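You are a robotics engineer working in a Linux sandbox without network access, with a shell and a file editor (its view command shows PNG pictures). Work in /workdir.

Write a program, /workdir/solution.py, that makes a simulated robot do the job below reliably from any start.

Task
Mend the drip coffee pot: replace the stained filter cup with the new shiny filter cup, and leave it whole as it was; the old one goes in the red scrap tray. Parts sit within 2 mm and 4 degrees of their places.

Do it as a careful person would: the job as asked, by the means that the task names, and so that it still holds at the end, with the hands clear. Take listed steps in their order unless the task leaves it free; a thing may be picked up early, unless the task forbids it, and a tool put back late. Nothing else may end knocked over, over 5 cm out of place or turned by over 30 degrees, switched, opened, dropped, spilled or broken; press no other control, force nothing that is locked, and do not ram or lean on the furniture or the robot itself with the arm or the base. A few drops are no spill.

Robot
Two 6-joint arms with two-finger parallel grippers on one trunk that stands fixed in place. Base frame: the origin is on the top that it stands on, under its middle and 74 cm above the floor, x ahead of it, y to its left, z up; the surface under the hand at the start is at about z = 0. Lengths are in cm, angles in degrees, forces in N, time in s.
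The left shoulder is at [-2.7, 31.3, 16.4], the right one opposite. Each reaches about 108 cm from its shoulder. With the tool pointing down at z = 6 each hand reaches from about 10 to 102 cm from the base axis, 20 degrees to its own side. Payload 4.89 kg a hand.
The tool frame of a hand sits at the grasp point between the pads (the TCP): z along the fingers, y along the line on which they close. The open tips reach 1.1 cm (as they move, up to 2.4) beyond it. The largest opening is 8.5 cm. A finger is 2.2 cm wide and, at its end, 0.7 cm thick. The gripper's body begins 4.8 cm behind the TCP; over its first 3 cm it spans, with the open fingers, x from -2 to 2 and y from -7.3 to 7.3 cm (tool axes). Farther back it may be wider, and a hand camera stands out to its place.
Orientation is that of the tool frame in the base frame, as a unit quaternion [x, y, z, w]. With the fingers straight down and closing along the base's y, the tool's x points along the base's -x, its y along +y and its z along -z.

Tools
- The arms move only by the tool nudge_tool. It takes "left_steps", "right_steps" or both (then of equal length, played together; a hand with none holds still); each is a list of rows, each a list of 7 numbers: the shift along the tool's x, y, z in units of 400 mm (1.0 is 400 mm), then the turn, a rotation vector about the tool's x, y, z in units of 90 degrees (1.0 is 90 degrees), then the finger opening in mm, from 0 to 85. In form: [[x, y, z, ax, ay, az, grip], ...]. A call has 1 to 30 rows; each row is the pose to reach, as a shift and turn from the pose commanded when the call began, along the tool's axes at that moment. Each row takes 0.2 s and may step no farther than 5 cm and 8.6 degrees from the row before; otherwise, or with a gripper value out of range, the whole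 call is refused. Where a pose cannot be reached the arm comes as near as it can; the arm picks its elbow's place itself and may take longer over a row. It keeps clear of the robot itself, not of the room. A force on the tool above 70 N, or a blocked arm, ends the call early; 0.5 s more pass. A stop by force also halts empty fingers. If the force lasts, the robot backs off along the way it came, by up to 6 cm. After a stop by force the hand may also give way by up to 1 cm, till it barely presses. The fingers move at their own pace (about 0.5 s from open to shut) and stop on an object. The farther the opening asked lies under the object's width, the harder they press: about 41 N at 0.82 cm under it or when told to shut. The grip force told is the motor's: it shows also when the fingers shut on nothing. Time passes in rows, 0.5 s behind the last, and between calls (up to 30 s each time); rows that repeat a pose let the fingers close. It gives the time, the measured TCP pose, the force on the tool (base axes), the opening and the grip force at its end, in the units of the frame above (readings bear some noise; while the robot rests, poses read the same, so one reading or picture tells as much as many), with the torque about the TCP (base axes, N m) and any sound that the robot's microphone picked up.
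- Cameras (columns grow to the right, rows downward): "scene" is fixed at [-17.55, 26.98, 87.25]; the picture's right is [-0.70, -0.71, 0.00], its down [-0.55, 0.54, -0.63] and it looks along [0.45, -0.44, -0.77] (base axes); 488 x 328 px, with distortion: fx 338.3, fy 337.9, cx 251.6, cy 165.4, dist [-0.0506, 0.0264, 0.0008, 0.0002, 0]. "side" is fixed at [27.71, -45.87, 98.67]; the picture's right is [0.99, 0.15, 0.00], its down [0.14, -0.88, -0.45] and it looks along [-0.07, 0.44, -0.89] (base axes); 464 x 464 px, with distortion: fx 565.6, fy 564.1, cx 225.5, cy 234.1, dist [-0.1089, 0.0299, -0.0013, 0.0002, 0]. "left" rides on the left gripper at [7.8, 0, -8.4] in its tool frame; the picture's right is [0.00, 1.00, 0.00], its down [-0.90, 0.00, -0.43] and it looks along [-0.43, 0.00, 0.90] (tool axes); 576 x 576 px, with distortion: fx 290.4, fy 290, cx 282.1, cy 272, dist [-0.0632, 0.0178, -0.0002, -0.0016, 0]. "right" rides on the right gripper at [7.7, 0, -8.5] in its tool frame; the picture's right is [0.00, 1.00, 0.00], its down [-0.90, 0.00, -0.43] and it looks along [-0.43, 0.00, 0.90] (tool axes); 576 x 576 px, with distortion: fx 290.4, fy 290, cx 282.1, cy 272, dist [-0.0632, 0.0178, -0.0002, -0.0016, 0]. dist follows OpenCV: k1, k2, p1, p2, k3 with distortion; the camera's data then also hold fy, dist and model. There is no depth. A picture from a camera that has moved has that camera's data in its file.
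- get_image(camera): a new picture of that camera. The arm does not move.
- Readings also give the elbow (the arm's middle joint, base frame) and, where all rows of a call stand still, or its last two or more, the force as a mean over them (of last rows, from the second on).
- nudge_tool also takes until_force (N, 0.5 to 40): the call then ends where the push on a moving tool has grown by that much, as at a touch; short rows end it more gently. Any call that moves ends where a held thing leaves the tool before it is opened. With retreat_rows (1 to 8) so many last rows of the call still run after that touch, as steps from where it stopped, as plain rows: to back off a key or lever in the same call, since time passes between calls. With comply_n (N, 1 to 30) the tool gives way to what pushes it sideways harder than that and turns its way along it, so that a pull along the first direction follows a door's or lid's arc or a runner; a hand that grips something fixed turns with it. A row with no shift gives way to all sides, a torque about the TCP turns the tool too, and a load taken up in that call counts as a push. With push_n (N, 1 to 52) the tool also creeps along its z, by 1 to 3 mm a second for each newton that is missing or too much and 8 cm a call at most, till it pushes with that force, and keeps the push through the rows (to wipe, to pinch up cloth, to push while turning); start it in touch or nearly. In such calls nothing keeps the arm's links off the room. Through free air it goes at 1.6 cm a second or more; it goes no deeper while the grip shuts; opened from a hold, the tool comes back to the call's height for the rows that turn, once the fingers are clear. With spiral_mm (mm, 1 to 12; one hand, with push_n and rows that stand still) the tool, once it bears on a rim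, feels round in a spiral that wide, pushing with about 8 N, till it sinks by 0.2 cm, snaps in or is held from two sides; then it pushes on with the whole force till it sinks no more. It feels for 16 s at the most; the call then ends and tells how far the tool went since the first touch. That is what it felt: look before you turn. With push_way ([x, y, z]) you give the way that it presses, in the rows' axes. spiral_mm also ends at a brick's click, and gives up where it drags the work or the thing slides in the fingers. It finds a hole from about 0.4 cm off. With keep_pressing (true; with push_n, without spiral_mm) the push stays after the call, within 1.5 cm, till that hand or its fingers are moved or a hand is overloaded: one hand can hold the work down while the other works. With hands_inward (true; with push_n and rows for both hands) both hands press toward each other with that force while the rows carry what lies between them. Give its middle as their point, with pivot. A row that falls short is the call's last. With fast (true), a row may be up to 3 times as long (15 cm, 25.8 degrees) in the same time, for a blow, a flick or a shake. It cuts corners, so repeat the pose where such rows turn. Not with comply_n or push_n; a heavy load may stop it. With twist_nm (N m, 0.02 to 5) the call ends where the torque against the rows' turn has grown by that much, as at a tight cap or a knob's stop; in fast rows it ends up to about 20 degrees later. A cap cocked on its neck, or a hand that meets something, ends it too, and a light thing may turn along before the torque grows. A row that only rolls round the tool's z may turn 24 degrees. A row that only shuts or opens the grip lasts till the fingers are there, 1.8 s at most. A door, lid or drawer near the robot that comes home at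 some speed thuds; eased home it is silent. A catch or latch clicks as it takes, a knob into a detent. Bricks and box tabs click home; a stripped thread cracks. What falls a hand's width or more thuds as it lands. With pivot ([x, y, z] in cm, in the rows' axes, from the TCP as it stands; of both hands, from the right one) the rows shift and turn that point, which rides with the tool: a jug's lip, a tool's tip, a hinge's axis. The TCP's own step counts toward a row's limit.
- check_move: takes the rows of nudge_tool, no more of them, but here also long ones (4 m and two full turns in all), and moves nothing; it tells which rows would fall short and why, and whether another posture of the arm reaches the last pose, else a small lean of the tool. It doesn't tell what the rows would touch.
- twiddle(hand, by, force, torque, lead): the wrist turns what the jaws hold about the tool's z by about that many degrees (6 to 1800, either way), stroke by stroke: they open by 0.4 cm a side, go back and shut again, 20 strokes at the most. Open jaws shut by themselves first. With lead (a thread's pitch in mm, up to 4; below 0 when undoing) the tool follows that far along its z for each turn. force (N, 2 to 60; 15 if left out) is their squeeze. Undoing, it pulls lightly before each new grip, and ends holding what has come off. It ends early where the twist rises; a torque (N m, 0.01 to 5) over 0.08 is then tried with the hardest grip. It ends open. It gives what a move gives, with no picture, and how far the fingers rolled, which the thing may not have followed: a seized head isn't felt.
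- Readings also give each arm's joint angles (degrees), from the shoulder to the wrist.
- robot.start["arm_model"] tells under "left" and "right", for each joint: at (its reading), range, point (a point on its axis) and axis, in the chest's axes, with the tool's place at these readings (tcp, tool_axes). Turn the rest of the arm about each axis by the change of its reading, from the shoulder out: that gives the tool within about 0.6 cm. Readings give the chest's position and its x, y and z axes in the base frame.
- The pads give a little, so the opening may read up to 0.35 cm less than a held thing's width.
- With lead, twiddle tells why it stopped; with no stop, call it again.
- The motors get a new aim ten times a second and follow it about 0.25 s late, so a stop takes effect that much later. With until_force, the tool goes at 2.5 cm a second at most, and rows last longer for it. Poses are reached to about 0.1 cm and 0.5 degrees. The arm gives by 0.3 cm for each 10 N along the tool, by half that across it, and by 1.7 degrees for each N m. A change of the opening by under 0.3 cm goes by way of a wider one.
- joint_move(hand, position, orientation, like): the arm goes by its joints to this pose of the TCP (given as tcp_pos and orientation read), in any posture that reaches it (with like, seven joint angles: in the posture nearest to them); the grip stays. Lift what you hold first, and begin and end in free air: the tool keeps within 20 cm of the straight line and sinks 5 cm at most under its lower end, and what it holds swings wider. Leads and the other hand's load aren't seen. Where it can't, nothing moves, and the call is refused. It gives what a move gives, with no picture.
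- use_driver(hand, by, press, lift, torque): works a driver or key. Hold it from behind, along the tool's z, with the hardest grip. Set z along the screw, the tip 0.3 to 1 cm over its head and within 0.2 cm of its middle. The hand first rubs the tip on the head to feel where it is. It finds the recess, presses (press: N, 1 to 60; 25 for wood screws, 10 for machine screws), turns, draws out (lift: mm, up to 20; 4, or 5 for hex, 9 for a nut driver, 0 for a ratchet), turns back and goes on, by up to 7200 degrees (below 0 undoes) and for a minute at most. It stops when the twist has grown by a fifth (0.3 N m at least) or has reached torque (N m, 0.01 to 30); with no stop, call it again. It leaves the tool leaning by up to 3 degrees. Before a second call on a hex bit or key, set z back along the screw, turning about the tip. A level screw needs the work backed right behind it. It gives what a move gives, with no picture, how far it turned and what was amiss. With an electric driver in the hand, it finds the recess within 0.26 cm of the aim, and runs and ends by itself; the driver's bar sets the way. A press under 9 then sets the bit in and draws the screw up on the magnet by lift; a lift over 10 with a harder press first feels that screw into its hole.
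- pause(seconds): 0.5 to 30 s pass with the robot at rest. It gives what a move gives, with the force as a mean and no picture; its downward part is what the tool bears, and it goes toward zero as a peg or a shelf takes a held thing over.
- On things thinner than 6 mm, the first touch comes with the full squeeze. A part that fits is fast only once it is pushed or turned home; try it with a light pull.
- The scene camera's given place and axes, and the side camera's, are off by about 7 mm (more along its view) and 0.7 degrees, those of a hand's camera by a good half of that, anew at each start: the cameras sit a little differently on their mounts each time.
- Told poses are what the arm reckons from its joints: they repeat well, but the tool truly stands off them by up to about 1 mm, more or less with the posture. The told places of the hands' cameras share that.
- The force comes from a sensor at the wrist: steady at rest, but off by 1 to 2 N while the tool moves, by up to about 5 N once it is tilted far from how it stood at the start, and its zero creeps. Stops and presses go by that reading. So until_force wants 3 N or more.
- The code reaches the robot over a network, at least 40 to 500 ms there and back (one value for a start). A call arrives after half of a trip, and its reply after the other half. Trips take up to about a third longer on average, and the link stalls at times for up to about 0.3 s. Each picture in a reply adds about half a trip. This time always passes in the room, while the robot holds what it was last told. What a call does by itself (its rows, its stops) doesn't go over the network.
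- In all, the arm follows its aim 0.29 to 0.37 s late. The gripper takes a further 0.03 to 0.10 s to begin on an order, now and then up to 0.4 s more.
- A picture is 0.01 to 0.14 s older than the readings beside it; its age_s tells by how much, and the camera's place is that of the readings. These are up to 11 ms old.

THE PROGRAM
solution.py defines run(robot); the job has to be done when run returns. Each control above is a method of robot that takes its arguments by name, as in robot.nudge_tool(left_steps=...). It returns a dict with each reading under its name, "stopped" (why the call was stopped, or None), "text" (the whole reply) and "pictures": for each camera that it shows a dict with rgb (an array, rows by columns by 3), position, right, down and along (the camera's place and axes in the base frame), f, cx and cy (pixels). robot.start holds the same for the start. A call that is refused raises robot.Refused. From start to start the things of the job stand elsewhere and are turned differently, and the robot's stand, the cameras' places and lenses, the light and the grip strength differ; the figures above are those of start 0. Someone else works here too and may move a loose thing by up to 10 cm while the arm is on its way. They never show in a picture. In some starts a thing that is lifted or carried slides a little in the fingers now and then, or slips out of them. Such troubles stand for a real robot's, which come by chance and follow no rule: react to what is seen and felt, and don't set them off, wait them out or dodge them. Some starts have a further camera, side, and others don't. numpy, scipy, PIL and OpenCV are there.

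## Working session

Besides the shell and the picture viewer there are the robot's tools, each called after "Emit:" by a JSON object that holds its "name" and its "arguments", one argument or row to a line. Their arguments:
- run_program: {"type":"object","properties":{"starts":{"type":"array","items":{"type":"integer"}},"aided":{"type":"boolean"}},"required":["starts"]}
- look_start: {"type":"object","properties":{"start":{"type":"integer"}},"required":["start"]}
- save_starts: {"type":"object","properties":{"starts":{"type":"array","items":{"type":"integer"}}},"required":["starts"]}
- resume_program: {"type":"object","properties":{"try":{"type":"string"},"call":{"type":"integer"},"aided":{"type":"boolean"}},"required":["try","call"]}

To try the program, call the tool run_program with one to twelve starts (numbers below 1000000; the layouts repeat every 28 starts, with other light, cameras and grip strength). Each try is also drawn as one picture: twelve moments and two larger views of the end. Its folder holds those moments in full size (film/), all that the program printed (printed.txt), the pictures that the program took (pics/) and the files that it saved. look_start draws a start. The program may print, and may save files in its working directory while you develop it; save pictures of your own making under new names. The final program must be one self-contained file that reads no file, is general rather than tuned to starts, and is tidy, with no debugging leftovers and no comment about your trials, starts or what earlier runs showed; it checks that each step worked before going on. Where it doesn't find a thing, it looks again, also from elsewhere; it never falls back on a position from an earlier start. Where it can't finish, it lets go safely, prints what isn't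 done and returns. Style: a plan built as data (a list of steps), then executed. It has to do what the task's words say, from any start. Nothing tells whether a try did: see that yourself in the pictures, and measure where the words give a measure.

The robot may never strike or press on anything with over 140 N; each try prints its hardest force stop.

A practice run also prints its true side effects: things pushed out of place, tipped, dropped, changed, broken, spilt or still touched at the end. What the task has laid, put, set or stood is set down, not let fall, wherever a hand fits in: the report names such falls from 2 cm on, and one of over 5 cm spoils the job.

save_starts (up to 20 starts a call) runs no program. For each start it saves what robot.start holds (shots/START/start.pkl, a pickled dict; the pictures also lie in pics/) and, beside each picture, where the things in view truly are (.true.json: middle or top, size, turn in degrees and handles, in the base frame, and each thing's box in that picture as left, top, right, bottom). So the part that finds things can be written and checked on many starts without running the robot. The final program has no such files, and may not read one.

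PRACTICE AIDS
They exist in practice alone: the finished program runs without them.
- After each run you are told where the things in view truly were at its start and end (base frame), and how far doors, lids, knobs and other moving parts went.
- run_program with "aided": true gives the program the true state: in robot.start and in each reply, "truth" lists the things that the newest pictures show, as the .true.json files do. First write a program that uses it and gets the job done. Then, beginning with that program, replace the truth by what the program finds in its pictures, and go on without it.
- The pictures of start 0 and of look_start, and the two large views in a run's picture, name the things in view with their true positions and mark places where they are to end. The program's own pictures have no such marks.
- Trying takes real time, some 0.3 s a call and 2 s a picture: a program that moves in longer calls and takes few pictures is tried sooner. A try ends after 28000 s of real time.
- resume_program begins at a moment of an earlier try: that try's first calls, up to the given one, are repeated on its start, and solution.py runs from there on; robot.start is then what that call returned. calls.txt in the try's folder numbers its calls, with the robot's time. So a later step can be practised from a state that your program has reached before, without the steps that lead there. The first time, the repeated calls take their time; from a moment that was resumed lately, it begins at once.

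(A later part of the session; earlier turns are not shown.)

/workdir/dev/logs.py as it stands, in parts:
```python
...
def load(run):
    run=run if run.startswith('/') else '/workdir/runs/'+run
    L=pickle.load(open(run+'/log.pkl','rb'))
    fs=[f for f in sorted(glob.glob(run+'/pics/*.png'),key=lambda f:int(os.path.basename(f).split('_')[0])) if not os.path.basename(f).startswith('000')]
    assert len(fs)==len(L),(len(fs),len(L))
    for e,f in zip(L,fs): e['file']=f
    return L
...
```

Emit:
{"name": "run_program", "arguments": {
  "starts": [112,113,114,115,116,117,118,119,120,121,122,123]
}}

```text
start 112: the program ran to its end; ended at 375 s after 197 calls; force stops 0; side effects: none; picture: runs/033_start112/film.png
truly, at the start (base frame, cm): drip pot middle [21.8, -11.5, 4.2], turned -92.0 degrees; shiny filter cup middle [24.4, -23.8, 4.2], turned 178.0 degrees; drip pot lid middle [21.8, -11.4, 14.5], turned -92.0 degrees; stained filter cup middle [21.8, -11.4, 9.4], turned -92.0 degrees; scrap top [25.9, 14.2, 0.4], turned -91.0 degrees; drip coffee pot leaflet middle [44.9, -12.4, 13.3], turned -93.0 degrees; kitchen scale middle [78.0, -40.0, 16.9], turned 0.0 degrees; dial middle [75.0, -14.0, 20.8], turned to 0.0 degrees (shut 0.0, open 355.0); kitchen scale tare button middle [83.5, -48.6, 17.9], slid to -0.0 (shut 0.0, open 0.2); kitchen timer middle [75.0, -14.0, 17.7], turned 0.0 degrees
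truly, at the end (base frame, cm): drip pot middle [22.2, -11.9, 4.2], turned -97.0 degrees; shiny filter cup middle [22.3, -11.8, 9.4], turned -97.0 degrees; drip pot lid middle [22.4, -11.7, 14.5], turned -50.0 degrees; stained filter cup middle [26.0, 13.9, 3.8], turned -92.0 degrees; scrap top [25.9, 14.2, 0.4], turned -91.0 degrees; drip coffee pot leaflet middle [44.9, -12.4, 13.3], turned -93.0 degrees; coffee board middle [21.8, -11.4, 0.4], turned -92.0 degrees
truly, parts that move: dial turns from 0 (shut) to 355 (open) degrees: 0 at the start, 0 to 0 on the way, 0 at the end; kitchen scale tare button slides from 0 (shut) to 2 (open) mm: -0 at the start, -0 to -0 on the way, -0 at the end; bag clip jaw turns from 0 (shut) to 110 (open) degrees: -0 at the start, -0 to -0 on the way, -0 at the end
put the lid back: the lid is no longer where it was seen
Done: the pot is whole with the new cup, and the stained cup is in the tray.

start 113: the program ran to its end; ended at 322 s after 183 calls; force stops 0; side effects: none; picture: runs/033_start113/film.png
truly, at the start (base frame, cm): drip pot middle [15.7, -11.6, 4.2], turned -90.0 degrees; shiny filter cup middle [18.7, -23.9, 4.2], turned 180.0 degrees; drip pot lid middle [15.7, -11.5, 14.5], turned -90.0 degrees; stained filter cup middle [15.7, -11.5, 9.4], turned -90.0 degrees; scrap top [15.7, 18.9, 0.4], turned -115.0 degrees; dial middle [70.0, -14.0, 20.8], turned to 0.0 degrees (shut 0.0, open 355.0); kitchen timer middle [70.0, -14.0, 17.7], turned 0.0 degrees; drip coffee pot leaflet middle [38.6, -19.9, 13.3], turned -85.0 degrees; kitchen scale tare button middle [78.5, -48.6, 17.9], slid to -0.0 (shut 0.0, open 0.2); kitchen scale middle [73.0, -40.0, 16.9], turned 0.0 degrees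; empty can middle [87.0, -10.0, 21.9], turned 0.0 degrees
truly, at the end (base frame, cm): drip pot middle [15.7, -11.6, 4.2], turned -90.0 degrees; shiny filter cup middle [15.7, -11.6, 9.4], turned -90.0 degrees; drip pot lid middle [15.7, -11.5, 14.5], turned -90.0 degrees; stained filter cup middle [15.8, 18.6, 3.8], turned -89.0 degrees; scrap top [15.7, 18.9, 0.4], turned -115.0 degrees; drip coffee pot leaflet middle [38.6, -19.9, 13.3], turned -85.0 degrees; coffee board middle [15.7, -11.5, 0.4], turned -90.0 degrees
truly, parts that move: dial turns from 0 (shut) to 355 (open) degrees: 0 at the start, 0 to 0 on the way, 0 at the end; kitchen scale tare button slides from 0 (shut) to 2 (open) mm: -0 at the start, -0 to -0 on the way, -0 at the end; bag clip jaw turns from 0 (shut) to 110 (open) degrees: -0 at the start, -0 to -0 on the way, -0 at the end
Done: the pot is whole with the new cup, and the stained cup is in the tray.

start 114: the program ran to its end; ended at 351 s after 192 calls; force stops 0; side effects: none; picture: runs/033_start114/film.png
truly, at the start (base frame, cm): drip pot middle [20.7, -11.6, 4.2], turned -90.0 degrees; shiny filter cup middle [23.7, -23.9, 4.2], turned 180.0 degrees; drip pot lid middle [20.7, -11.5, 14.5], turned -90.0 degrees; stained filter cup middle [20.7, -11.5, 9.4], turned -90.0 degrees; scrap top [22.2, 14.0, 0.4], turned -92.0 degrees; dial middle [75.0, -14.0, 20.8], turned to 0.0 degrees (shut 0.0, open 355.0); kitchen timer middle [75.0, -14.0, 17.7], turned 0.0 degrees; drip coffee pot leaflet middle [44.2, -16.6, 13.3], turned -97.0 degrees; empty can middle [92.0, -10.0, 21.9], turned 0.0 degrees; empty can middle [89.0, -23.0, 21.9], turned 0.0 degrees; kitchen scale middle [78.0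, -40.0, 16.9], turned 0.0 degrees; kitchen scale tare button middle [83.5, -48.6, 17.9], slid to -0.0 (shut 0.0, open 0.2)
truly, at the end (base frame, cm): drip pot middle [20.7, -11.6, 4.2], turned -90.0 degrees; shiny filter cup middle [20.7, -11.5, 9.4], turned -91.0 degrees; drip pot lid middle [20.8, -11.5, 14.5], turned -90.0 degrees; stained filter cup middle [22.3, 13.7, 3.8], turned -90.0 degrees; scrap top [22.2, 14.0, 0.4], turned -92.0 degrees; drip coffee pot leaflet middle [44.2, -16.6, 13.3], turned -97.0 degrees; coffee board middle [20.7, -11.5, 0.4], turned -90.0 degrees
truly, parts that move: dial turns from 0 (shut) to 355 (open) degrees: 0 at the start, 0 to 0 on the way, 0 at the end; kitchen scale tare button slides from 0 (shut) to 2 (open) mm: -0 at the start, -0 to -0 on the way, -0 at the end; bag clip jaw turns from 0 (shut) to 110 (open) degrees: -0 at the start, -0 to -0 on the way, -0 at the end
Done: the pot is whole with the new cup, and the stained cup is in the tray.

start 115: the program ran to its end; ended at 323 s after 184 calls; force stops 0; side effects: none; picture: runs/033_start115/film.png
truly, at the start (base frame, cm): drip pot middle [39.3, -3.4, 4.2], turned 90.0 degrees; shiny filter cup middle [36.3, 8.9, 4.2], turned 0.0 degrees; drip pot lid middle [39.3, -3.5, 14.5], turned 90.0 degrees; stained filter cup middle [39.3, -3.5, 9.4], turned 90.0 degrees; scrap top [37.3, -33.1, 0.4], turned 109.0 degrees; red scrap tray middle [37.3, -33.1, 1.4], turned 109.0 degrees; coffee board middle [39.3, -3.5, 0.4], turned 90.0 degrees
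truly, at the end (base frame, cm): drip pot middle [39.3, -3.4, 4.2], turned 90.0 degrees; shiny filter cup middle [39.3, -3.4, 9.4], turned 89.0 degrees; drip pot lid middle [39.3, -3.5, 14.5], turned 91.0 degrees; stained filter cup middle [37.3, -32.9, 3.8], turned 90.0 degrees; scrap top [37.3, -33.1, 0.4], turned 109.0 degrees; coffee board middle [39.3, -3.5, 0.4], turned 90.0 degrees; drip coffee pot leaflet middle [17.2, -1.9, 13.3], turned 89.0 degrees
truly, parts that move: bag clip jaw turns from 0 (shut) to 110 (open) degrees: -0 at the start, -0 to -0 on the way, -0 at the end
Done: the pot is whole with the new cup, and the stained cup is in the tray.

start 116: the program ran to its end; ended at 324 s after 185 calls; force stops 0; side effects: none; picture: runs/033_start116/film.png
truly, at the start (base frame, cm): drip pot middle [17.6, -11.2, 4.2], turned -95.0 degrees; shiny filter cup middle [19.5, -23.7, 4.2], turned 175.0 degrees; drip pot lid middle [17.6, -11.1, 14.5], turned -95.0 degrees; stained filter cup middle [17.6, -11.1, 9.4], turned -95.0 degrees; scrap top [16.6, 16.7, 0.4], turned -92.0 degrees; dial middle [70.0, -14.0, 20.8], turned to 0.0 degrees (shut 0.0, open 355.0); kitchen timer middle [70.0, -14.0, 17.7], turned 0.0 degrees; drip coffee pot leaflet middle [39.2, -10.1, 13.3], turned -87.0 degrees; kitchen scale middle [73.0, -40.0, 16.9], turned 0.0 degrees; empty can middle [87.0, -10.0, 21.9], turned 0.0 degrees; kitchen scale tare button middle [78.5, -48.6, 17.9], slid to -0.0 (shut 0.0, open 0.2); empty can middle [84.0, -23.0, 21.9], turned 0.0 degrees
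truly, at the end (base frame, cm): drip pot middle [17.6, -11.2, 4.2], turned -95.0 degrees; shiny filter cup middle [17.6, -11.1, 9.4], turned -95.0 degrees; drip pot lid middle [17.6, -11.1, 14.5], turned -95.0 degrees; stained filter cup middle [16.8, 16.4, 3.8], turned -95.0 degrees; scrap top [16.6, 16.7, 0.4], turned -92.0 degrees; drip coffee pot leaflet middle [39.2, -10.1, 13.3], turned -87.0 degrees; coffee board middle [17.6, -11.1, 0.4], turned -95.0 degrees
truly, parts that move: dial turns from 0 (shut) to 355 (open) degrees: 0 at the start, 0 to 0 on the way, 0 at the end; kitchen scale tare button slides from 0 (shut) to 2 (open) mm: -0 at the start, -0 to -0 on the way, -0 at the end; bag clip jaw turns from 0 (shut) to 110 (open) degrees: -0 at the start, -0 to -0 on the way, -0 at the end
Done: the pot is whole with the new cup, and the stained cup is in the tray.

start 117: the program ran to its end; ended at 307 s after 184 calls; force stops 0; side effects: none; picture: runs/033_start117/film.png
truly, at the start (base frame, cm): drip pot middle [25.7, -11.6, 4.2], turned -90.0 degrees; shiny filter cup middle [28.7, -23.9, 4.2], turned -180.0 degrees; drip pot lid middle [25.7, -11.5, 14.5], turned -90.0 degrees; stained filter cup middle [25.7, -11.5, 9.4], turned -90.0 degrees; scrap top [29.4, 15.3, 0.4], turned -74.0 degrees; drip coffee pot leaflet middle [49.6, -10.2, 13.3], turned -90.0 degrees; dial middle [80.0, -14.0, 20.8], turned to 0.0 degrees (shut 0.0, open 355.0); kitchen timer middle [80.0, -14.0, 17.7], turned 0.0 degrees; kitchen scale middle [83.0, -40.0, 16.9], turned 0.0 degrees; kitchen scale tare button middle [88.5, -48.6, 17.9], slid to -0.0 (shut 0.0, open 0.2); red scrap tray middle [29.4, 15.3, 1.4], turned -74.0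 degrees
truly, at the end (base frame, cm): drip pot middle [25.7, -11.5, 4.2], turned -90.0 degrees; shiny filter cup middle [25.7, -11.4, 9.4], turned -90.0 degrees; drip pot lid middle [25.7, -11.4, 14.5], turned -90.0 degrees; stained filter cup middle [29.5, 15.0, 3.8], turned -90.0 degrees; scrap top [29.4, 15.3, 0.4], turned -74.0 degrees; drip coffee pot leaflet middle [49.6, -10.2, 13.3], turned -90.0 degrees; coffee board middle [25.7, -11.5, 0.4], turned -90.0 degrees
truly, parts that move: dial turns from 0 (shut) to 355 (open) degrees: 0 at the start, 0 to 0 on the way, 0 at the end; kitchen scale tare button slides from 0 (shut) to 2 (open) mm: -0 at the start, -0 to -0 on the way, -0 at the end; bag clip jaw turns from 0 (shut) to 110 (open) degrees: -0 at the start, -0 to -0 on the way, -0 at the end
Done: the pot is whole with the new cup, and the stained cup is in the tray.

start 118: the program ran to its end; ended at 367 s after 208 calls; force stops 0; side effects: none; picture: runs/033_start118/film.png
truly, at the start (base frame, cm): drip pot middle [15.7, -11.6, 4.2], turned -90.0 degrees; shiny filter cup middle [18.7, -23.9, 4.2], turned -180.0 degrees; drip pot lid middle [15.7, -11.5, 14.5], turned -90.0 degrees; stained filter cup middle [15.7, -11.5, 9.4], turned -90.0 degrees; scrap top [15.2, 16.6, 0.4], turned -88.0 degrees; drip coffee pot leaflet middle [39.3, -7.1, 13.3], turned -82.0 degrees; dial middle [70.0, -14.0, 20.8], turned to 0.0 degrees (shut 0.0, open 355.0); kitchen timer middle [70.0, -14.0, 17.7], turned 0.0 degrees; kitchen scale middle [73.0, -40.0, 16.9], turned 0.0 degrees; coffee board middle [15.7, -11.5, 0.4], turned -90.0 degrees; kitchen scale tare button middle [78.5, -48.6, 17.9], slid to -0.0 (shut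 0.0, open 0.2)
truly, at the end (base frame, cm): drip pot middle [15.7, -11.6, 4.2], turned -90.0 degrees; shiny filter cup middle [15.8, -11.5, 9.4], turned -90.0 degrees; drip pot lid middle [15.8, -11.6, 14.5], turned -90.0 degrees; stained filter cup middle [15.4, 16.3, 3.8], turned -90.0 degrees; scrap top [15.2, 16.6, 0.4], turned -88.0 degrees; drip coffee pot leaflet middle [39.3, -7.1, 13.3], turned -82.0 degrees; coffee board middle [15.7, -11.5, 0.4], turned -90.0 degrees
truly, parts that move: dial turns from 0 (shut) to 355 (open) degrees: 0 at the start, 0 to 0 on the way, 0 at the end; kitchen scale tare button slides from 0 (shut) to 2 (open) mm: -0 at the start, -0 to -0 on the way, -0 at the end; bag clip jaw turns from 0 (shut) to 110 (open) degrees: -0 at the start, -0 to -0 on the way, -0 at the end
take off the spreader dish: the dish slipped out of the fingers
Done: the pot is whole with the new cup, and the stained cup is in the tray.

start 119: the program ran to its end; ended at 353 s after 186 calls; force stops 0; side effects: none; picture: runs/033_start119/film.png
truly, at the start (base frame, cm): drip pot middle [15.7, -11.6, 4.2], turned -90.0 degrees; shiny filter cup middle [18.7, -23.9, 4.2], turned -180.0 degrees; drip pot lid middle [15.7, -11.5, 14.5], turned -90.0 degrees; stained filter cup middle [15.7, -11.5, 9.4], turned -90.0 degrees; scrap top [15.3, 16.8, 0.4], turned -106.0 degrees; drip coffee pot leaflet middle [40.1, -16.7, 13.3], turned -100.0 degrees; dial middle [70.0, -14.0, 20.8], turned to 0.0 degrees (shut 0.0, open 355.0); kitchen timer middle [70.0, -14.0, 17.7], turned 0.0 degrees; kitchen scale middle [73.0, -40.0, 16.9], turned 0.0 degrees; kitchen scale tare button middle [78.5, -48.6, 17.9], slid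 to -0.0 (shut 0.0, open 0.2)
truly, at the end (base frame, cm): drip pot middle [15.7, -11.6, 4.2], turned -90.0 degrees; shiny filter cup middle [15.7, -11.5, 9.4], turned -90.0 degrees; drip pot lid middle [15.7, -11.5, 14.5], turned -91.0 degrees; stained filter cup middle [15.3, 16.4, 3.8], turned -91.0 degrees; scrap top [15.3, 16.8, 0.4], turned -106.0 degrees; drip coffee pot leaflet middle [40.1, -16.7, 13.3], turned -100.0 degrees; coffee board middle [15.7, -11.5, 0.4], turned -90.0 degrees
truly, parts that move: dial turns from 0 (shut) to 355 (open) degrees: 0 at the start, 0 to 0 on the way, 0 at the end; kitchen scale tare button slides from 0 (shut) to 2 (open) mm: -0 at the start, -0 to -0 on the way, -0 at the end; bag clip jaw turns from 0 (shut) to 110 (open) degrees: -0 at the start, -0 to -0 on the way, -0 at the end
Done: the pot is whole with the new cup, and the stained cup is in the tray.

start 120: the program ran to its end; ended at 323 s after 184 calls; force stops 0; side effects: none; picture: runs/033_start120/film.png
truly, at the start (base frame, cm): drip pot middle [39.3, -3.4, 4.2], turned 90.0 degrees; shiny filter cup middle [36.3, 8.9, 4.2], turned 0.0 degrees; drip pot lid middle [39.3, -3.5, 14.5], turned 90.0 degrees; stained filter cup middle [39.3, -3.5, 9.4], turned 90.0 degrees; scrap top [38.9, -34.6, 0.4], turned 74.0 degrees; red scrap tray middle [38.9, -34.6, 1.4], turned 74.0 degrees; drip coffee pot leaflet middle [17.4, -3.8, 13.3], turned 85.0 degrees; coffee board middle [39.3, -3.5, 0.4], turned 90.0 degrees
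truly, at the end (base frame, cm): drip pot middle [39.3, -3.4, 4.2], turned 90.0 degrees; shiny filter cup middle [39.3, -3.5, 9.4], turned 90.0 degrees; drip pot lid middle [39.2, -3.4, 14.5], turned 85.0 degrees; stained filter cup middle [39.0, -34.3, 3.8], turned 90.0 degrees; scrap top [38.9, -34.6, 0.4], turned 74.0 degrees; coffee board middle [39.3, -3.5, 0.4], turned 90.0 degrees; drip coffee pot leaflet middle [19.2, -4.3, 13.3], turned 89.0 degrees
truly, parts that move: bag clip jaw turns from 0 (shut) to 110 (open) degrees: -0 at the start, -0 to -0 on the way, -0 at the end
Done: the pot is whole with the new cup, and the stained cup is in the tray.

start 121: the program ran to its end; ended at 372 s after 203 calls; force stops 0; side effects: none; picture: runs/033_start121/film.png
truly, at the start (base frame, cm): drip pot middle [15.7, -11.6, 4.2], turned -90.0 degrees; shiny filter cup middle [18.7, -23.9, 4.2], turned -180.0 degrees; drip pot lid middle [15.7, -11.5, 14.5], turned -90.0 degrees; stained filter cup middle [15.7, -11.5, 9.4], turned -90.0 degrees; scrap top [16.2, 17.8, 0.4], turned -103.0 degrees; dial middle [70.0, -14.0, 20.8], turned to 0.0 degrees (shut 0.0, open 355.0); drip coffee pot leaflet middle [39.3, -8.9, 13.3], turned -91.0 degrees; kitchen timer middle [70.0, -14.0, 17.7], turned 0.0 degrees; empty can middle [87.0, -10.0, 21.9], turned 0.0 degrees; kitchen scale middle [73.0, -40.0, 16.9], turned 0.0 degrees; empty can middle [84.0, -23.0, 21.9], turned 0.0 degrees
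truly, at the end (base frame, cm): drip pot middle [15.7, -11.6, 4.2], turned -90.0 degrees; shiny filter cup middle [15.7, -11.5, 9.4], turned -24.0 degrees; drip pot lid middle [15.6, -11.5, 14.5], turned -94.0 degrees; stained filter cup middle [16.3, 17.5, 3.8], turned -90.0 degrees; scrap top [16.2, 17.8, 0.4], turned -103.0 degrees; drip coffee pot leaflet middle [39.3, -8.9, 13.3], turned -91.0 degrees; coffee board middle [15.7, -11.5, 0.4], turned -90.0 degrees
truly, parts that move: dial turns from 0 (shut) to 355 (open) degrees: 0 at the start, 0 to 0 on the way, 0 at the end; bag clip jaw turns from 0 (shut) to 110 (open) degrees: -0 at the start, -0 to -0 on the way, -0 at the end; white pastry box lid flap turns from 90 (shut) to 0 (open) degrees: 0 at the start, 0 to 0 on the way, 0 at the end
fit the new cup: the new cup slipped out of the fingers
Done: the pot is whole with the new cup, and the stained cup is in the tray.

start 122: the program ran to its end; ended at 377 s after 185 calls; force stops 0; side effects: none; picture: runs/033_start122/film.png
truly, at the start (base frame, cm): drip pot middle [15.7, -11.6, 4.2], turned -90.0 degrees; shiny filter cup middle [18.7, -23.9, 4.2], turned 180.0 degrees; drip pot lid middle [15.7, -11.5, 14.5], turned -90.0 degrees; stained filter cup middle [15.7, -11.5, 9.4], turned -90.0 degrees; scrap top [15.6, 16.0, 0.4], turned -110.0 degrees; dial middle [70.0, -14.0, 20.8], turned to 0.0 degrees (shut 0.0, open 355.0); kitchen timer middle [70.0, -14.0, 17.7], turned 0.0 degrees; drip coffee pot leaflet middle [39.7, -5.9, 13.3], turned -92.0 degrees; empty can middle [87.0, -10.0, 21.9], turned 0.0 degrees; kitchen scale middle [73.0, -40.0, 16.9], turned 0.0 degrees; empty can middle [84.0,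 -23.0, 21.9], turned 0.0 degrees; kitchen scale tare button middle [78.5, -48.6, 17.9], slid to -0.0 (shut 0.0, open 0.2)
truly, at the end (base frame, cm): drip pot middle [15.7, -11.6, 4.2], turned -90.0 degrees; shiny filter cup middle [15.6, -11.5, 9.4], turned -90.0 degrees; drip pot lid middle [15.7, -11.5, 14.5], turned -90.0 degrees; stained filter cup middle [15.7, 15.6, 3.8], turned -90.0 degrees; scrap top [15.6, 16.0, 0.4], turned -110.0 degrees; drip coffee pot leaflet middle [39.7, -5.9, 13.3], turned -92.0 degrees; coffee board middle [15.7, -11.5, 0.4], turned -90.0 degrees
truly, parts that move: dial turns from 0 (shut) to 355 (open) degrees: 0 at the start, 0 to 0 on the way, 0 at the end; kitchen scale tare button slides from 0 (shut) to 2 (open) mm: -0 at the start, -0 to -0 on the way, -0 at the end; bag clip jaw turns from 0 (shut) to 110 (open) degrees: -0 at the start, -0 to -0 on the way, -0 at the end
Done: the pot is whole with the new cup, and the stained cup is in the tray.

start 123: the program ran to its end; ended at 391 s after 199 calls; force stops 0; side effects: none; picture: runs/033_start123/film.png
truly, at the start (base frame, cm): drip pot middle [25.7, -11.6, 4.2], turned -90.0 degrees; shiny filter cup middle [28.7, -23.9, 4.2], turned -180.0 degrees; drip pot lid middle [25.7, -11.5, 14.5], turned -90.0 degrees; stained filter cup middle [25.7, -11.5, 9.4], turned -90.0 degrees; scrap top [25.7, 15.5, 0.4], turned -96.0 degrees; dial middle [80.0, -14.0, 20.8], turned to 0.0 degrees (shut 0.0, open 355.0); drip coffee pot leaflet middle [48.8, -14.7, 13.3], turned -98.0 degrees; kitchen timer middle [80.0, -14.0, 17.7], turned 0.0 degrees; empty can middle [97.0, -10.0, 21.9], turned 0.0 degrees
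truly, at the end (base frame, cm): drip pot middle [25.7, -11.6, 4.2], turned -90.0 degrees; shiny filter cup middle [25.7, -11.5, 9.4], turned -90.0 degrees; drip pot lid middle [25.7, -11.6, 14.5], turned -89.0 degrees; stained filter cup middle [25.9, 15.3, 3.8], turned -90.0 degrees; scrap top [25.7, 15.5, 0.4], turned -96.0 degrees; drip coffee pot leaflet middle [48.8, -14.7, 13.3], turned -98.0 degrees; coffee board middle [25.7, -11.5, 0.4], turned -90.0 degrees
truly, parts that move: dial turns from 0 (shut) to 355 (open) degrees: 0 at the start, 0 to 0 on the way, 0 at the end; bag clip jaw turns from 0 (shut) to 110 (open) degrees: -0 at the start, -0 to -0 on the way, -0 at the end
put the press disc back: the disc is no longer where it was seen
Done: the pot is whole with the new cup, and the stained cup is in the tray.
```

View /workdir/runs/033_start112/film.png

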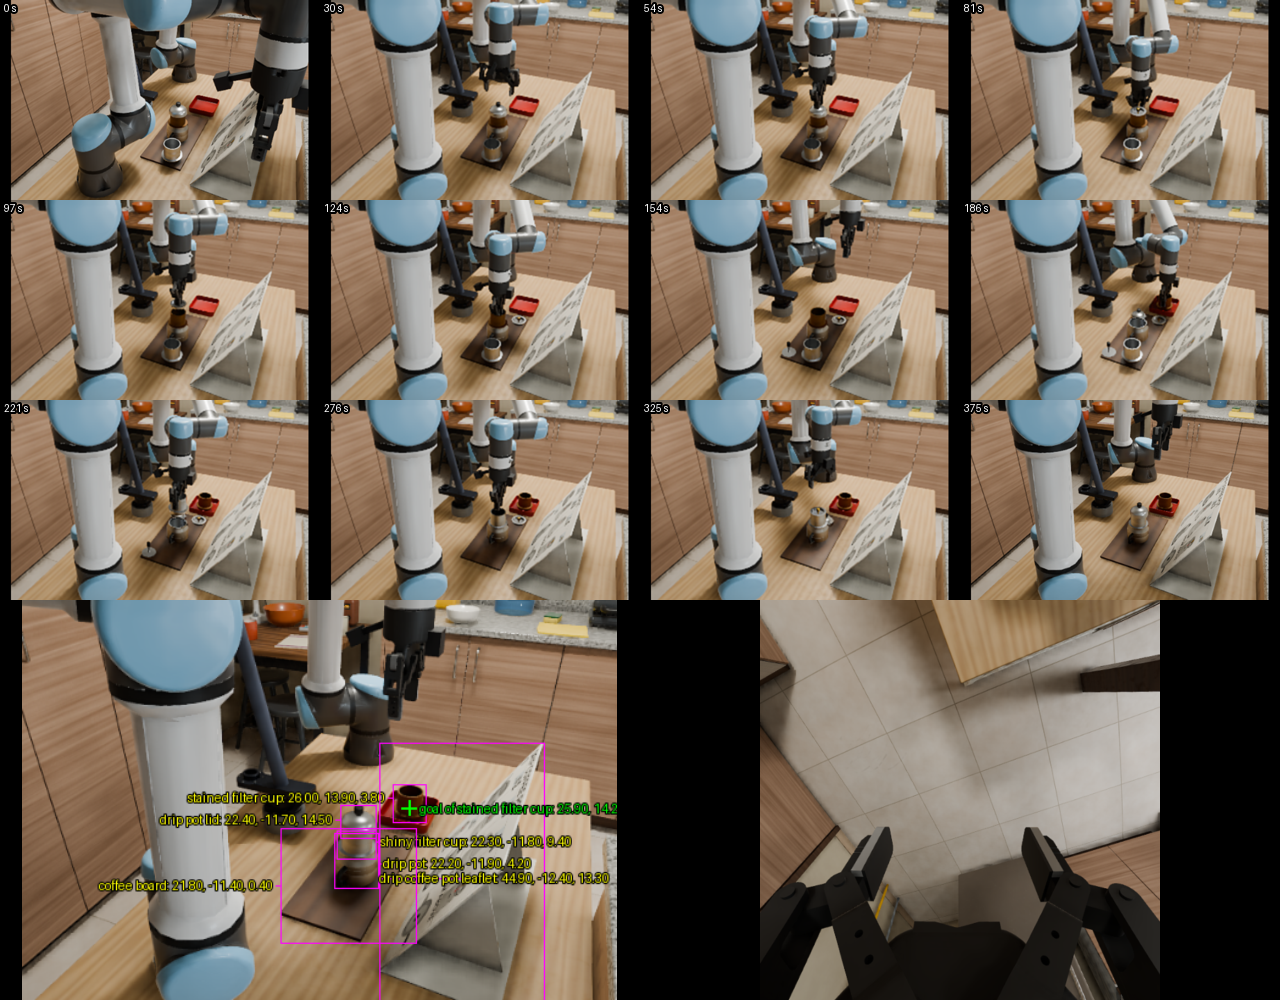

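View /workdir/runs/033_start120/film.png

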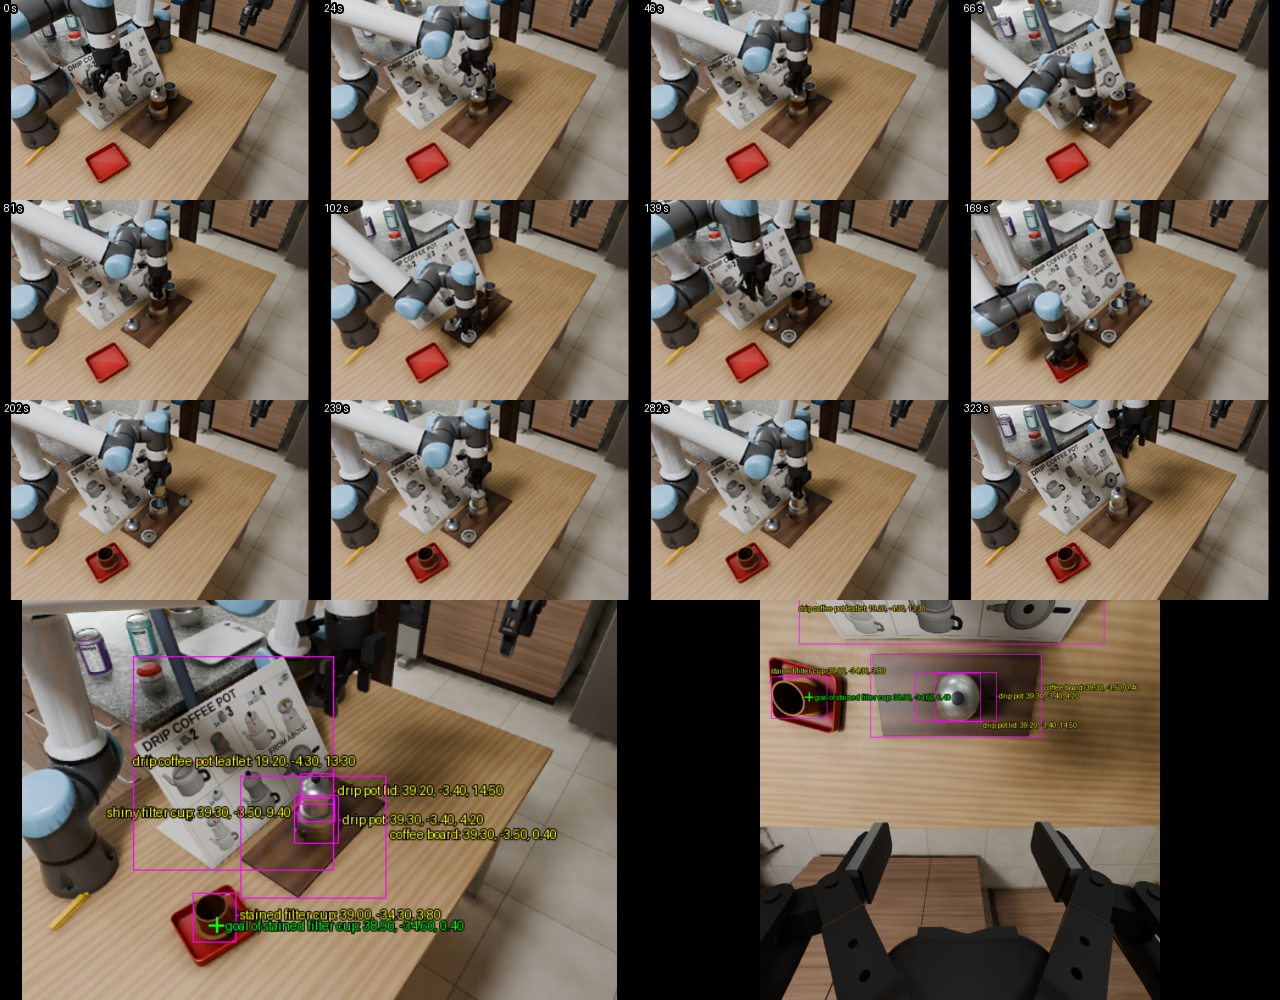

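```bash
cd /workdir; ls runs/033_start112 runs/033_start112/pics | head -80; tail -62 runs/033_start112/calls.txt | cut -c1-200; cat dev/crop.py
```

```text
runs/033_start112:
calls.txt
film
film.png
pics
printed.txt
solution.py

runs/033_start112/pics:
000_left.json
000_left.png
000_right.json
000_right.png
000_scene.json
000_scene.png
000_side.json
000_side.png
002_left.json
002_left.png
007_left.json
007_left.png
009_left.json
009_left.png
013_left.json
013_left.png
016_left.json
016_left.png
018_left.json
018_left.png
021_left.json
021_left.png
023_left.json
023_left.png
026_left.json
026_left.png
028_left.json
028_left.png
035_left.json
035_left.png
040_left.json
040_left.png
049_left.json
049_left.png
052_left.json
052_left.png
054_left.json
054_left.png
063_left.json
063_left.png
071_left.json
071_left.png
073_left.json
073_left.png
075_left.json
075_left.png
084_left.json
084_left.png
091_left.json
091_left.png
094_left.json
094_left.png
096_left.json
096_left.png
098_left.json
098_left.png
106_left.json
106_left.png
113_left.json
113_left.png
115_left.json
115_left.png
119_left.json
119_left.png
122_left.json
122_left.png
129_left.json
129_left.png
131_left.json
131_left.png
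139_left.json
136 276.6 s get_image
137 278.6 s nudge_tool
138 278.9 s get_image
139 279.3 s check_move
140 281.6 s nudge_tool
141 281.9 s get_image
142 282.3 s check_move
143 284.6 s nudge_tool
144 284.9 s get_image
145 287.8 s nudge_tool
146 289.5 s nudge_tool
147 291.2 s nudge_tool
148 294.2 s nudge_tool
149 296.9 s nudge_tool
150 297.1 s get_image
151 299.6 s nudge_tool
152 299.8 s get_image
153 301.4 s nudge_tool
154 303.3 s nudge_tool
155 306.9 s nudge_tool
156 308.6 s nudge_tool
157 310.5 s nudge_tool
158 310.8 s get_image
159 312.9 s nudge_tool
160 313.1 s get_image
161 313.6 s check_move
162 316.1 s nudge_tool
163 316.3 s get_image
164 316.8 s check_move
165 319.3 s nudge_tool
166 319.6 s get_image
167 322.7 s nudge_tool
168 324.6 s nudge_tool
169 327.8 s nudge_tool
170 328.0 s get_image
171 330.9 s nudge_tool
172 331.1 s get_image
173 333.4 s nudge_tool
174 333.6 s get_image
175 334.5 s check_move
176 338.8 s nudge_tool
177 339.0 s get_image
178 339.5 s check_move
179 342.2 s nudge_tool
180 342.4 s get_image
181 345.1 s nudge_tool
182 346.8 s nudge_tool
183 348.5 s nudge_tool
184 351.6 s nudge_tool
185 355.7 s nudge_tool
186 355.9 s get_image
187 358.4 s nudge_tool
188 358.6 s get_image
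189 360.1 s nudge_tool
190 362.1 s nudge_tool
191 366.7 s nudge_tool
192 368.4 s nudge_tool
193 370.3 s nudge_tool
194 370.6 s get_image
195 372.7 s nudge_tool
196 372.9 s get_image
197 375.3 s nudge_tool
import sys,cv2,glob,numpy as np
ims=[]
for a in sys.argv[3:]:
    run,ns=a.split(':')
    for n in ns.split(','):
        f=glob.glob(f'runs/{run}/pics/{int(n):03d}_*.png')[0]; im=cv2.imread(f); h,w=im.shape[:2]
        im=cv2.resize(im[:int(h*.75),int(w*.125):int(w*.875)],(300,300),interpolation=cv2.INTER_AREA)
        im=(255*(im/255.)**0.7).astype(np.uint8)
        cv2.putText(im,run.split('start')[1]+':'+n,(5,16),0,0.5,(0,255,255),1); ims.append(im)
cols=int(sys.argv[2])
while len(ims)%cols: ims.append(np.zeros_like(ims[0]))
cv2.imwrite(sys.argv[1],np.vstack([np.hstack(ims[i:i+cols]) for i in range(0,len(ims),cols)]))
```

```bash
cd /workdir; python dev/crop.py pics/tA.png 4 033_start112:158,160,163,166,170,172,174,177,180,186,188,196; ls runs/033_start120/film; ls runs/033_start120/pics | grep png | tr '\n' ' '; cat runs/033_start120/calls.txt | sed -n 70,125p | tr '\n' ';'
```

```text
00_0s.png
01_24s.png
02_46s.png
03_66s.png
04_81s.png
05_102s.png
06_139s.png
07_169s.png
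08_202s.png
09_239s.png
10_282s.png
11_323s.png
000_left.png 000_right.png 000_scene.png 000_side.png 003_right.png 008_right.png 011_right.png 014_right.png 017_right.png 019_right.png 022_right.png 024_right.png 027_right.png 029_right.png 036_right.png 041_right.png 050_right.png 052_right.png 055_right.png 064_right.png 072_right.png 074_right.png 076_right.png 085_right.png 092_right.png 095_right.png 097_right.png 099_right.png 107_right.png 114_right.png 116_right.png 120_right.png 123_right.png 130_right.png 132_right.png 140_right.png 142_right.png 145_right.png 148_right.png 155_right.png 157_right.png 166_right.png 168_right.png 171_right.png 174_right.png 181_right.png 183_right.png 190_right.png 192_right.png 195_right.png 198_right.png 205_right.png 207_right.png 214_right.png 216_right.png 70 128.9 s nudge_tool;71 131.4 s nudge_tool;72 133.0 s nudge_tool;73 134.7 s nudge_tool;74 134.9 s get_image;75 139.2 s nudge_tool;76 139.4 s get_image;77 142.7 s nudge_tool;78 142.9 s get_image;79 145.4 s nudge_tool;80 145.6 s get_image;81 149.4 s nudge_tool;82 151.2 s nudge_tool;83 153.4 s nudge_tool;84 154.9 s nudge_tool;85 158.9 s nudge_tool;86 159.1 s get_image;87 160.5 s nudge_tool;88 166.3 s nudge_tool;89 168.7 s nudge_tool;90 170.3 s nudge_tool;91 172.6 s nudge_tool;92 172.8 s get_image;93 176.0 s nudge_tool;94 176.2 s get_image;95 176.6 s check_move;96 181.3 s nudge_tool;97 181.5 s get_image;98 181.9 s check_move;99 183.9 s nudge_tool;100 184.1 s get_image;101 188.0 s nudge_tool;102 190.2 s nudge_tool;103 191.8 s nudge_tool;104 194.4 s nudge_tool;105 198.3 s nudge_tool;106 198.5 s get_image;107 200.7 s nudge_tool;108 200.8 s get_image;109 202.2 s nudge_tool;110 205.2 s nudge_tool;111 209.1 s nudge_tool;112 210.7 s nudge_tool;113 213.1 s nudge_tool;114 213.2 s get_image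;115 215.2 s nudge_tool;116 215.3 s get_image;117 215.8 s check_move;118 217.9 s nudge_tool;119 218.1 s get_image;120 218.4 s check_move;121 221.0 s nudge_tool;122 221.2 s get_image;123 224.0 s nudge_tool;124 225.5 s nudge_tool;125 227.1 s nudge_tool;Traceback (most recent call last):
  File "/workdir/dev/crop.py", line 6, in <module>
    f=glob.glob(f'runs/{run}/pics/{int(n):03d}_*.png')[0]; im=cv2.imread(f); h,w=im.shape[:2]
      ~~~~~~~~~~~~~~~~~~~~~~~~~~~~~~~~~~~~~~~~~~~~~~~~^^^
IndexError: list index out of range
```

View /workdir/pics/tA.png

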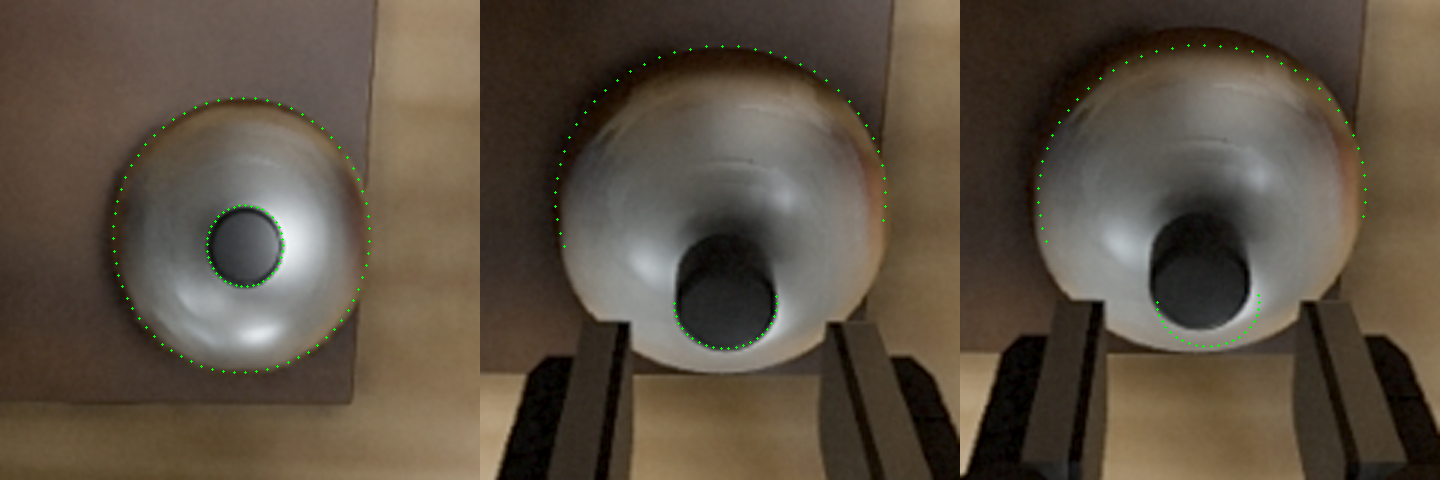

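```bash
cd /workdir; L=$(ls runs/033_start112/pics | grep png | tail -12 | cut -c1-3 | sed 's/^0*//' | tr '\n' ',' | sed 's/,$//'); echo $L; python dev/crop.py pics/tA.png 4 033_start112:$L; python - <<'E'
import cv2,glob,numpy as np
fs=sorted(glob.glob('/workdir/runs/033_start120/film/*.png'))
ims=[cv2.imread(f) for f in fs]; print(ims[0].shape)
h,w=ims[0].shape[:2]
out=[]
for f,im in zip(fs,ims):
    c=im[int(h*.1):int(h*.75),int(w*.15):int(w*.65)]
    c=cv2.resize(c,None,fx=380/c.shape[1],fy=380/c.shape[1])
    for x in range(0,380,40): cv2.line(c,(x,c.shape[0]-60),(x,c.shape[0]),(0,255,0),1)
    cv2.putText(c,f.split('/')[-1],(5,16),0,0.5,(0,255,255),1); out.append(c)
cv2.imwrite('/workdir/pics/tB.png',np.vstack([np.hstack(out[i:i+4]) for i in (0,4,8)]))
E
```

```text
191,194,197,202,204,206,209,213,219,221,228,230
(400, 640, 3)
```

View /workdir/pics/tA.png

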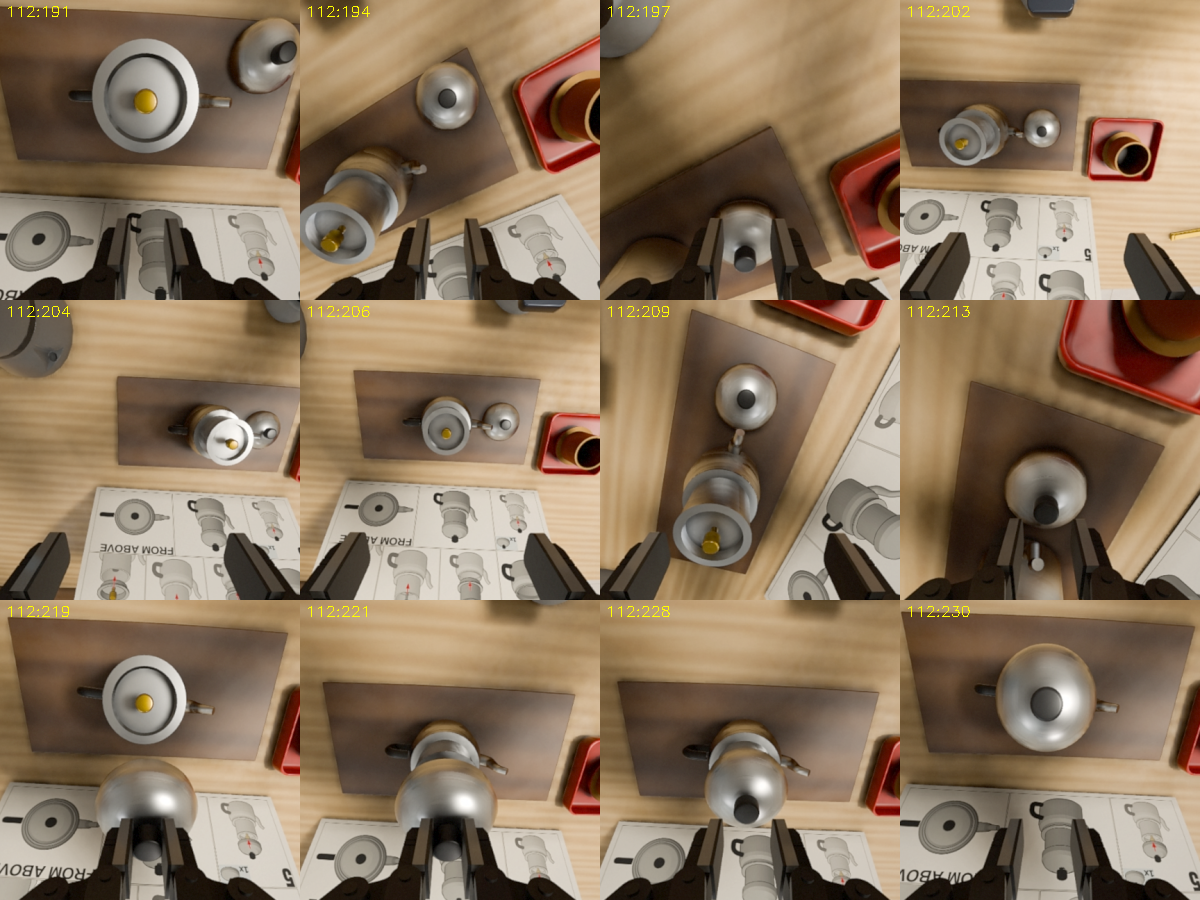

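View /workdir/pics/tB.png

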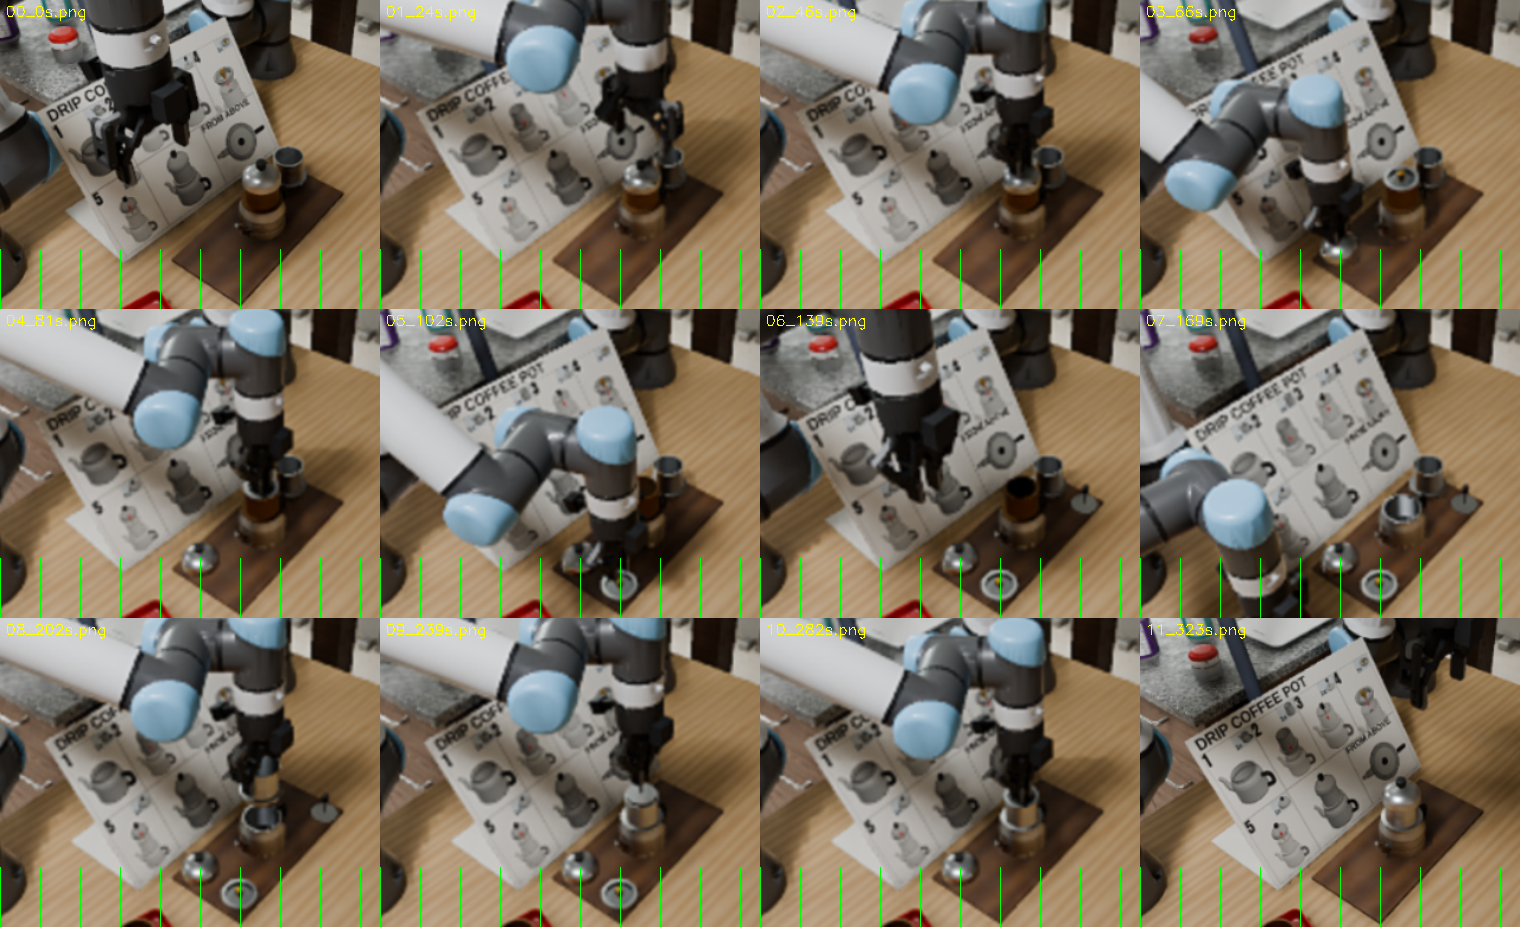

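```bash
cd /workdir; python - <<'E'
import json,glob,pickle,numpy as np
for s in (3,8,13,16,17,18):
    T={}
    for f in glob.glob(f'shots/{s}/pics/*.true.json'):
        for t in json.load(open(f))['things']: T[t['name']]=t
    for n in ('drip coffee pot leaflet','shiny filter cup'):
        t=T.get(n); print(s,n,t and {k:v for k,v in t.items() if k not in('name','box')})
st=pickle.load(open('shots/8/start.pkl','rb'))
for k,v in st['arm_model']['right'].items(): print(k,v)
print(st['right_joint angles'],st['right_elbow'],st['chest position'])
E
ls runs | grep -E "start(3|8|31|59|64|36|120|115|13|16|17|18)$" | tr '\n' ' '
```

```text
3 drip coffee pot leaflet None
3 shiny filter cup {'centre': [36.3, 8.9, 4.2], 'size': [7.6, 7.6, 6.8], 'yaw': 0.0, 'tilt': 0, 'foot_top_z': [0.8, 7.6]}
8 drip coffee pot leaflet {'centre': [17.4, -3.8, 13.3], 'size': [42.0, 19.3, 26.5], 'yaw': 85.0, 'tilt': 0, 'foot_top_z': [0.0, 26.5]}
8 shiny filter cup {'centre': [36.3, 8.9, 4.2], 'size': [7.6, 7.6, 6.8], 'yaw': 0.0, 'tilt': 0, 'foot_top_z': [0.8, 7.6]}
13 drip coffee pot leaflet None
13 shiny filter cup {'centre': [36.3, 8.9, 4.2], 'size': [7.6, 7.6, 6.8], 'yaw': 0.0, 'tilt': 0, 'foot_top_z': [0.8, 7.6]}
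16 drip coffee pot leaflet None
16 shiny filter cup {'centre': [36.3, 8.9, 4.2], 'size': [7.6, 7.6, 6.8], 'yaw': 0.0, 'tilt': 0, 'foot_top_z': [0.8, 7.6]}
17 drip coffee pot leaflet {'centre': [17.1, 3.8, 13.3], 'size': [42.0, 19.3, 26.5], 'yaw': 91.0, 'tilt': 0, 'foot_top_z': [0.0, 26.5]}
17 shiny filter cup {'centre': [35.3, 8.9, 4.2], 'size': [7.6, 7.6, 6.8], 'yaw': 1.0, 'tilt': 0, 'foot_top_z': [0.8, 7.6]}
18 drip coffee pot leaflet None
18 shiny filter cup {'centre': [36.3, 8.9, 4.2], 'size': [7.6, 7.6, 6.8], 'yaw': 0.0, 'tilt': 0, 'foot_top_z': [0.8, 7.6]}
at [1.15, -22.94, 0.0, 114.49, 91.65, 90.02, 1.12]
range [[-170.0, 170.0], [-95.0, 112.0], [0.0, 0.0], [2.0, 164.0], [-66.0, 273.0], [-170.0, 170.0], [-175.0, 175.0]]
point [[6.0, -42.0, 0.0], [5.72, -28.2, 0.0], [5.72, -28.2, 0.0], [-10.58, -41.63, 39.14], [28.6, -40.85, 38.08], [28.35, -28.15, 38.08], [38.36, -27.95, 28.1]]
axis [[0.0, 0.0, 1.0], [-0.02, 0.9998, 0.0], [0.0, 0.0, 0.0], [-0.02, 0.9998, 0.0], [0.02, -0.9998, 0.0], [-0.9998, -0.02, -0.0018], [0.0019, -0.0003, -1.0]]
slides [False, False, False, False, False, False, False]
tcp [38.39, -27.96, 13.9]
tool_axes [[-1.0, -0.0004, -0.0019], [-0.0004, 1.0, -0.0003], [0.0019, -0.0003, -1.0]]
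[1.1, -22.9, 0.0, 114.5, 91.7, 90.0, 1.1] [-10.61, -41.62, 55.5] [-0.01, -0.01, 16.42]
008_start17 008_start8 013_start3 013_start8 014_start31 019_start59 019_start64 020_start59 020_start64 021_start59 021_start64 022_start59 030_start18 032_start18 033_start115 033_start120 
```

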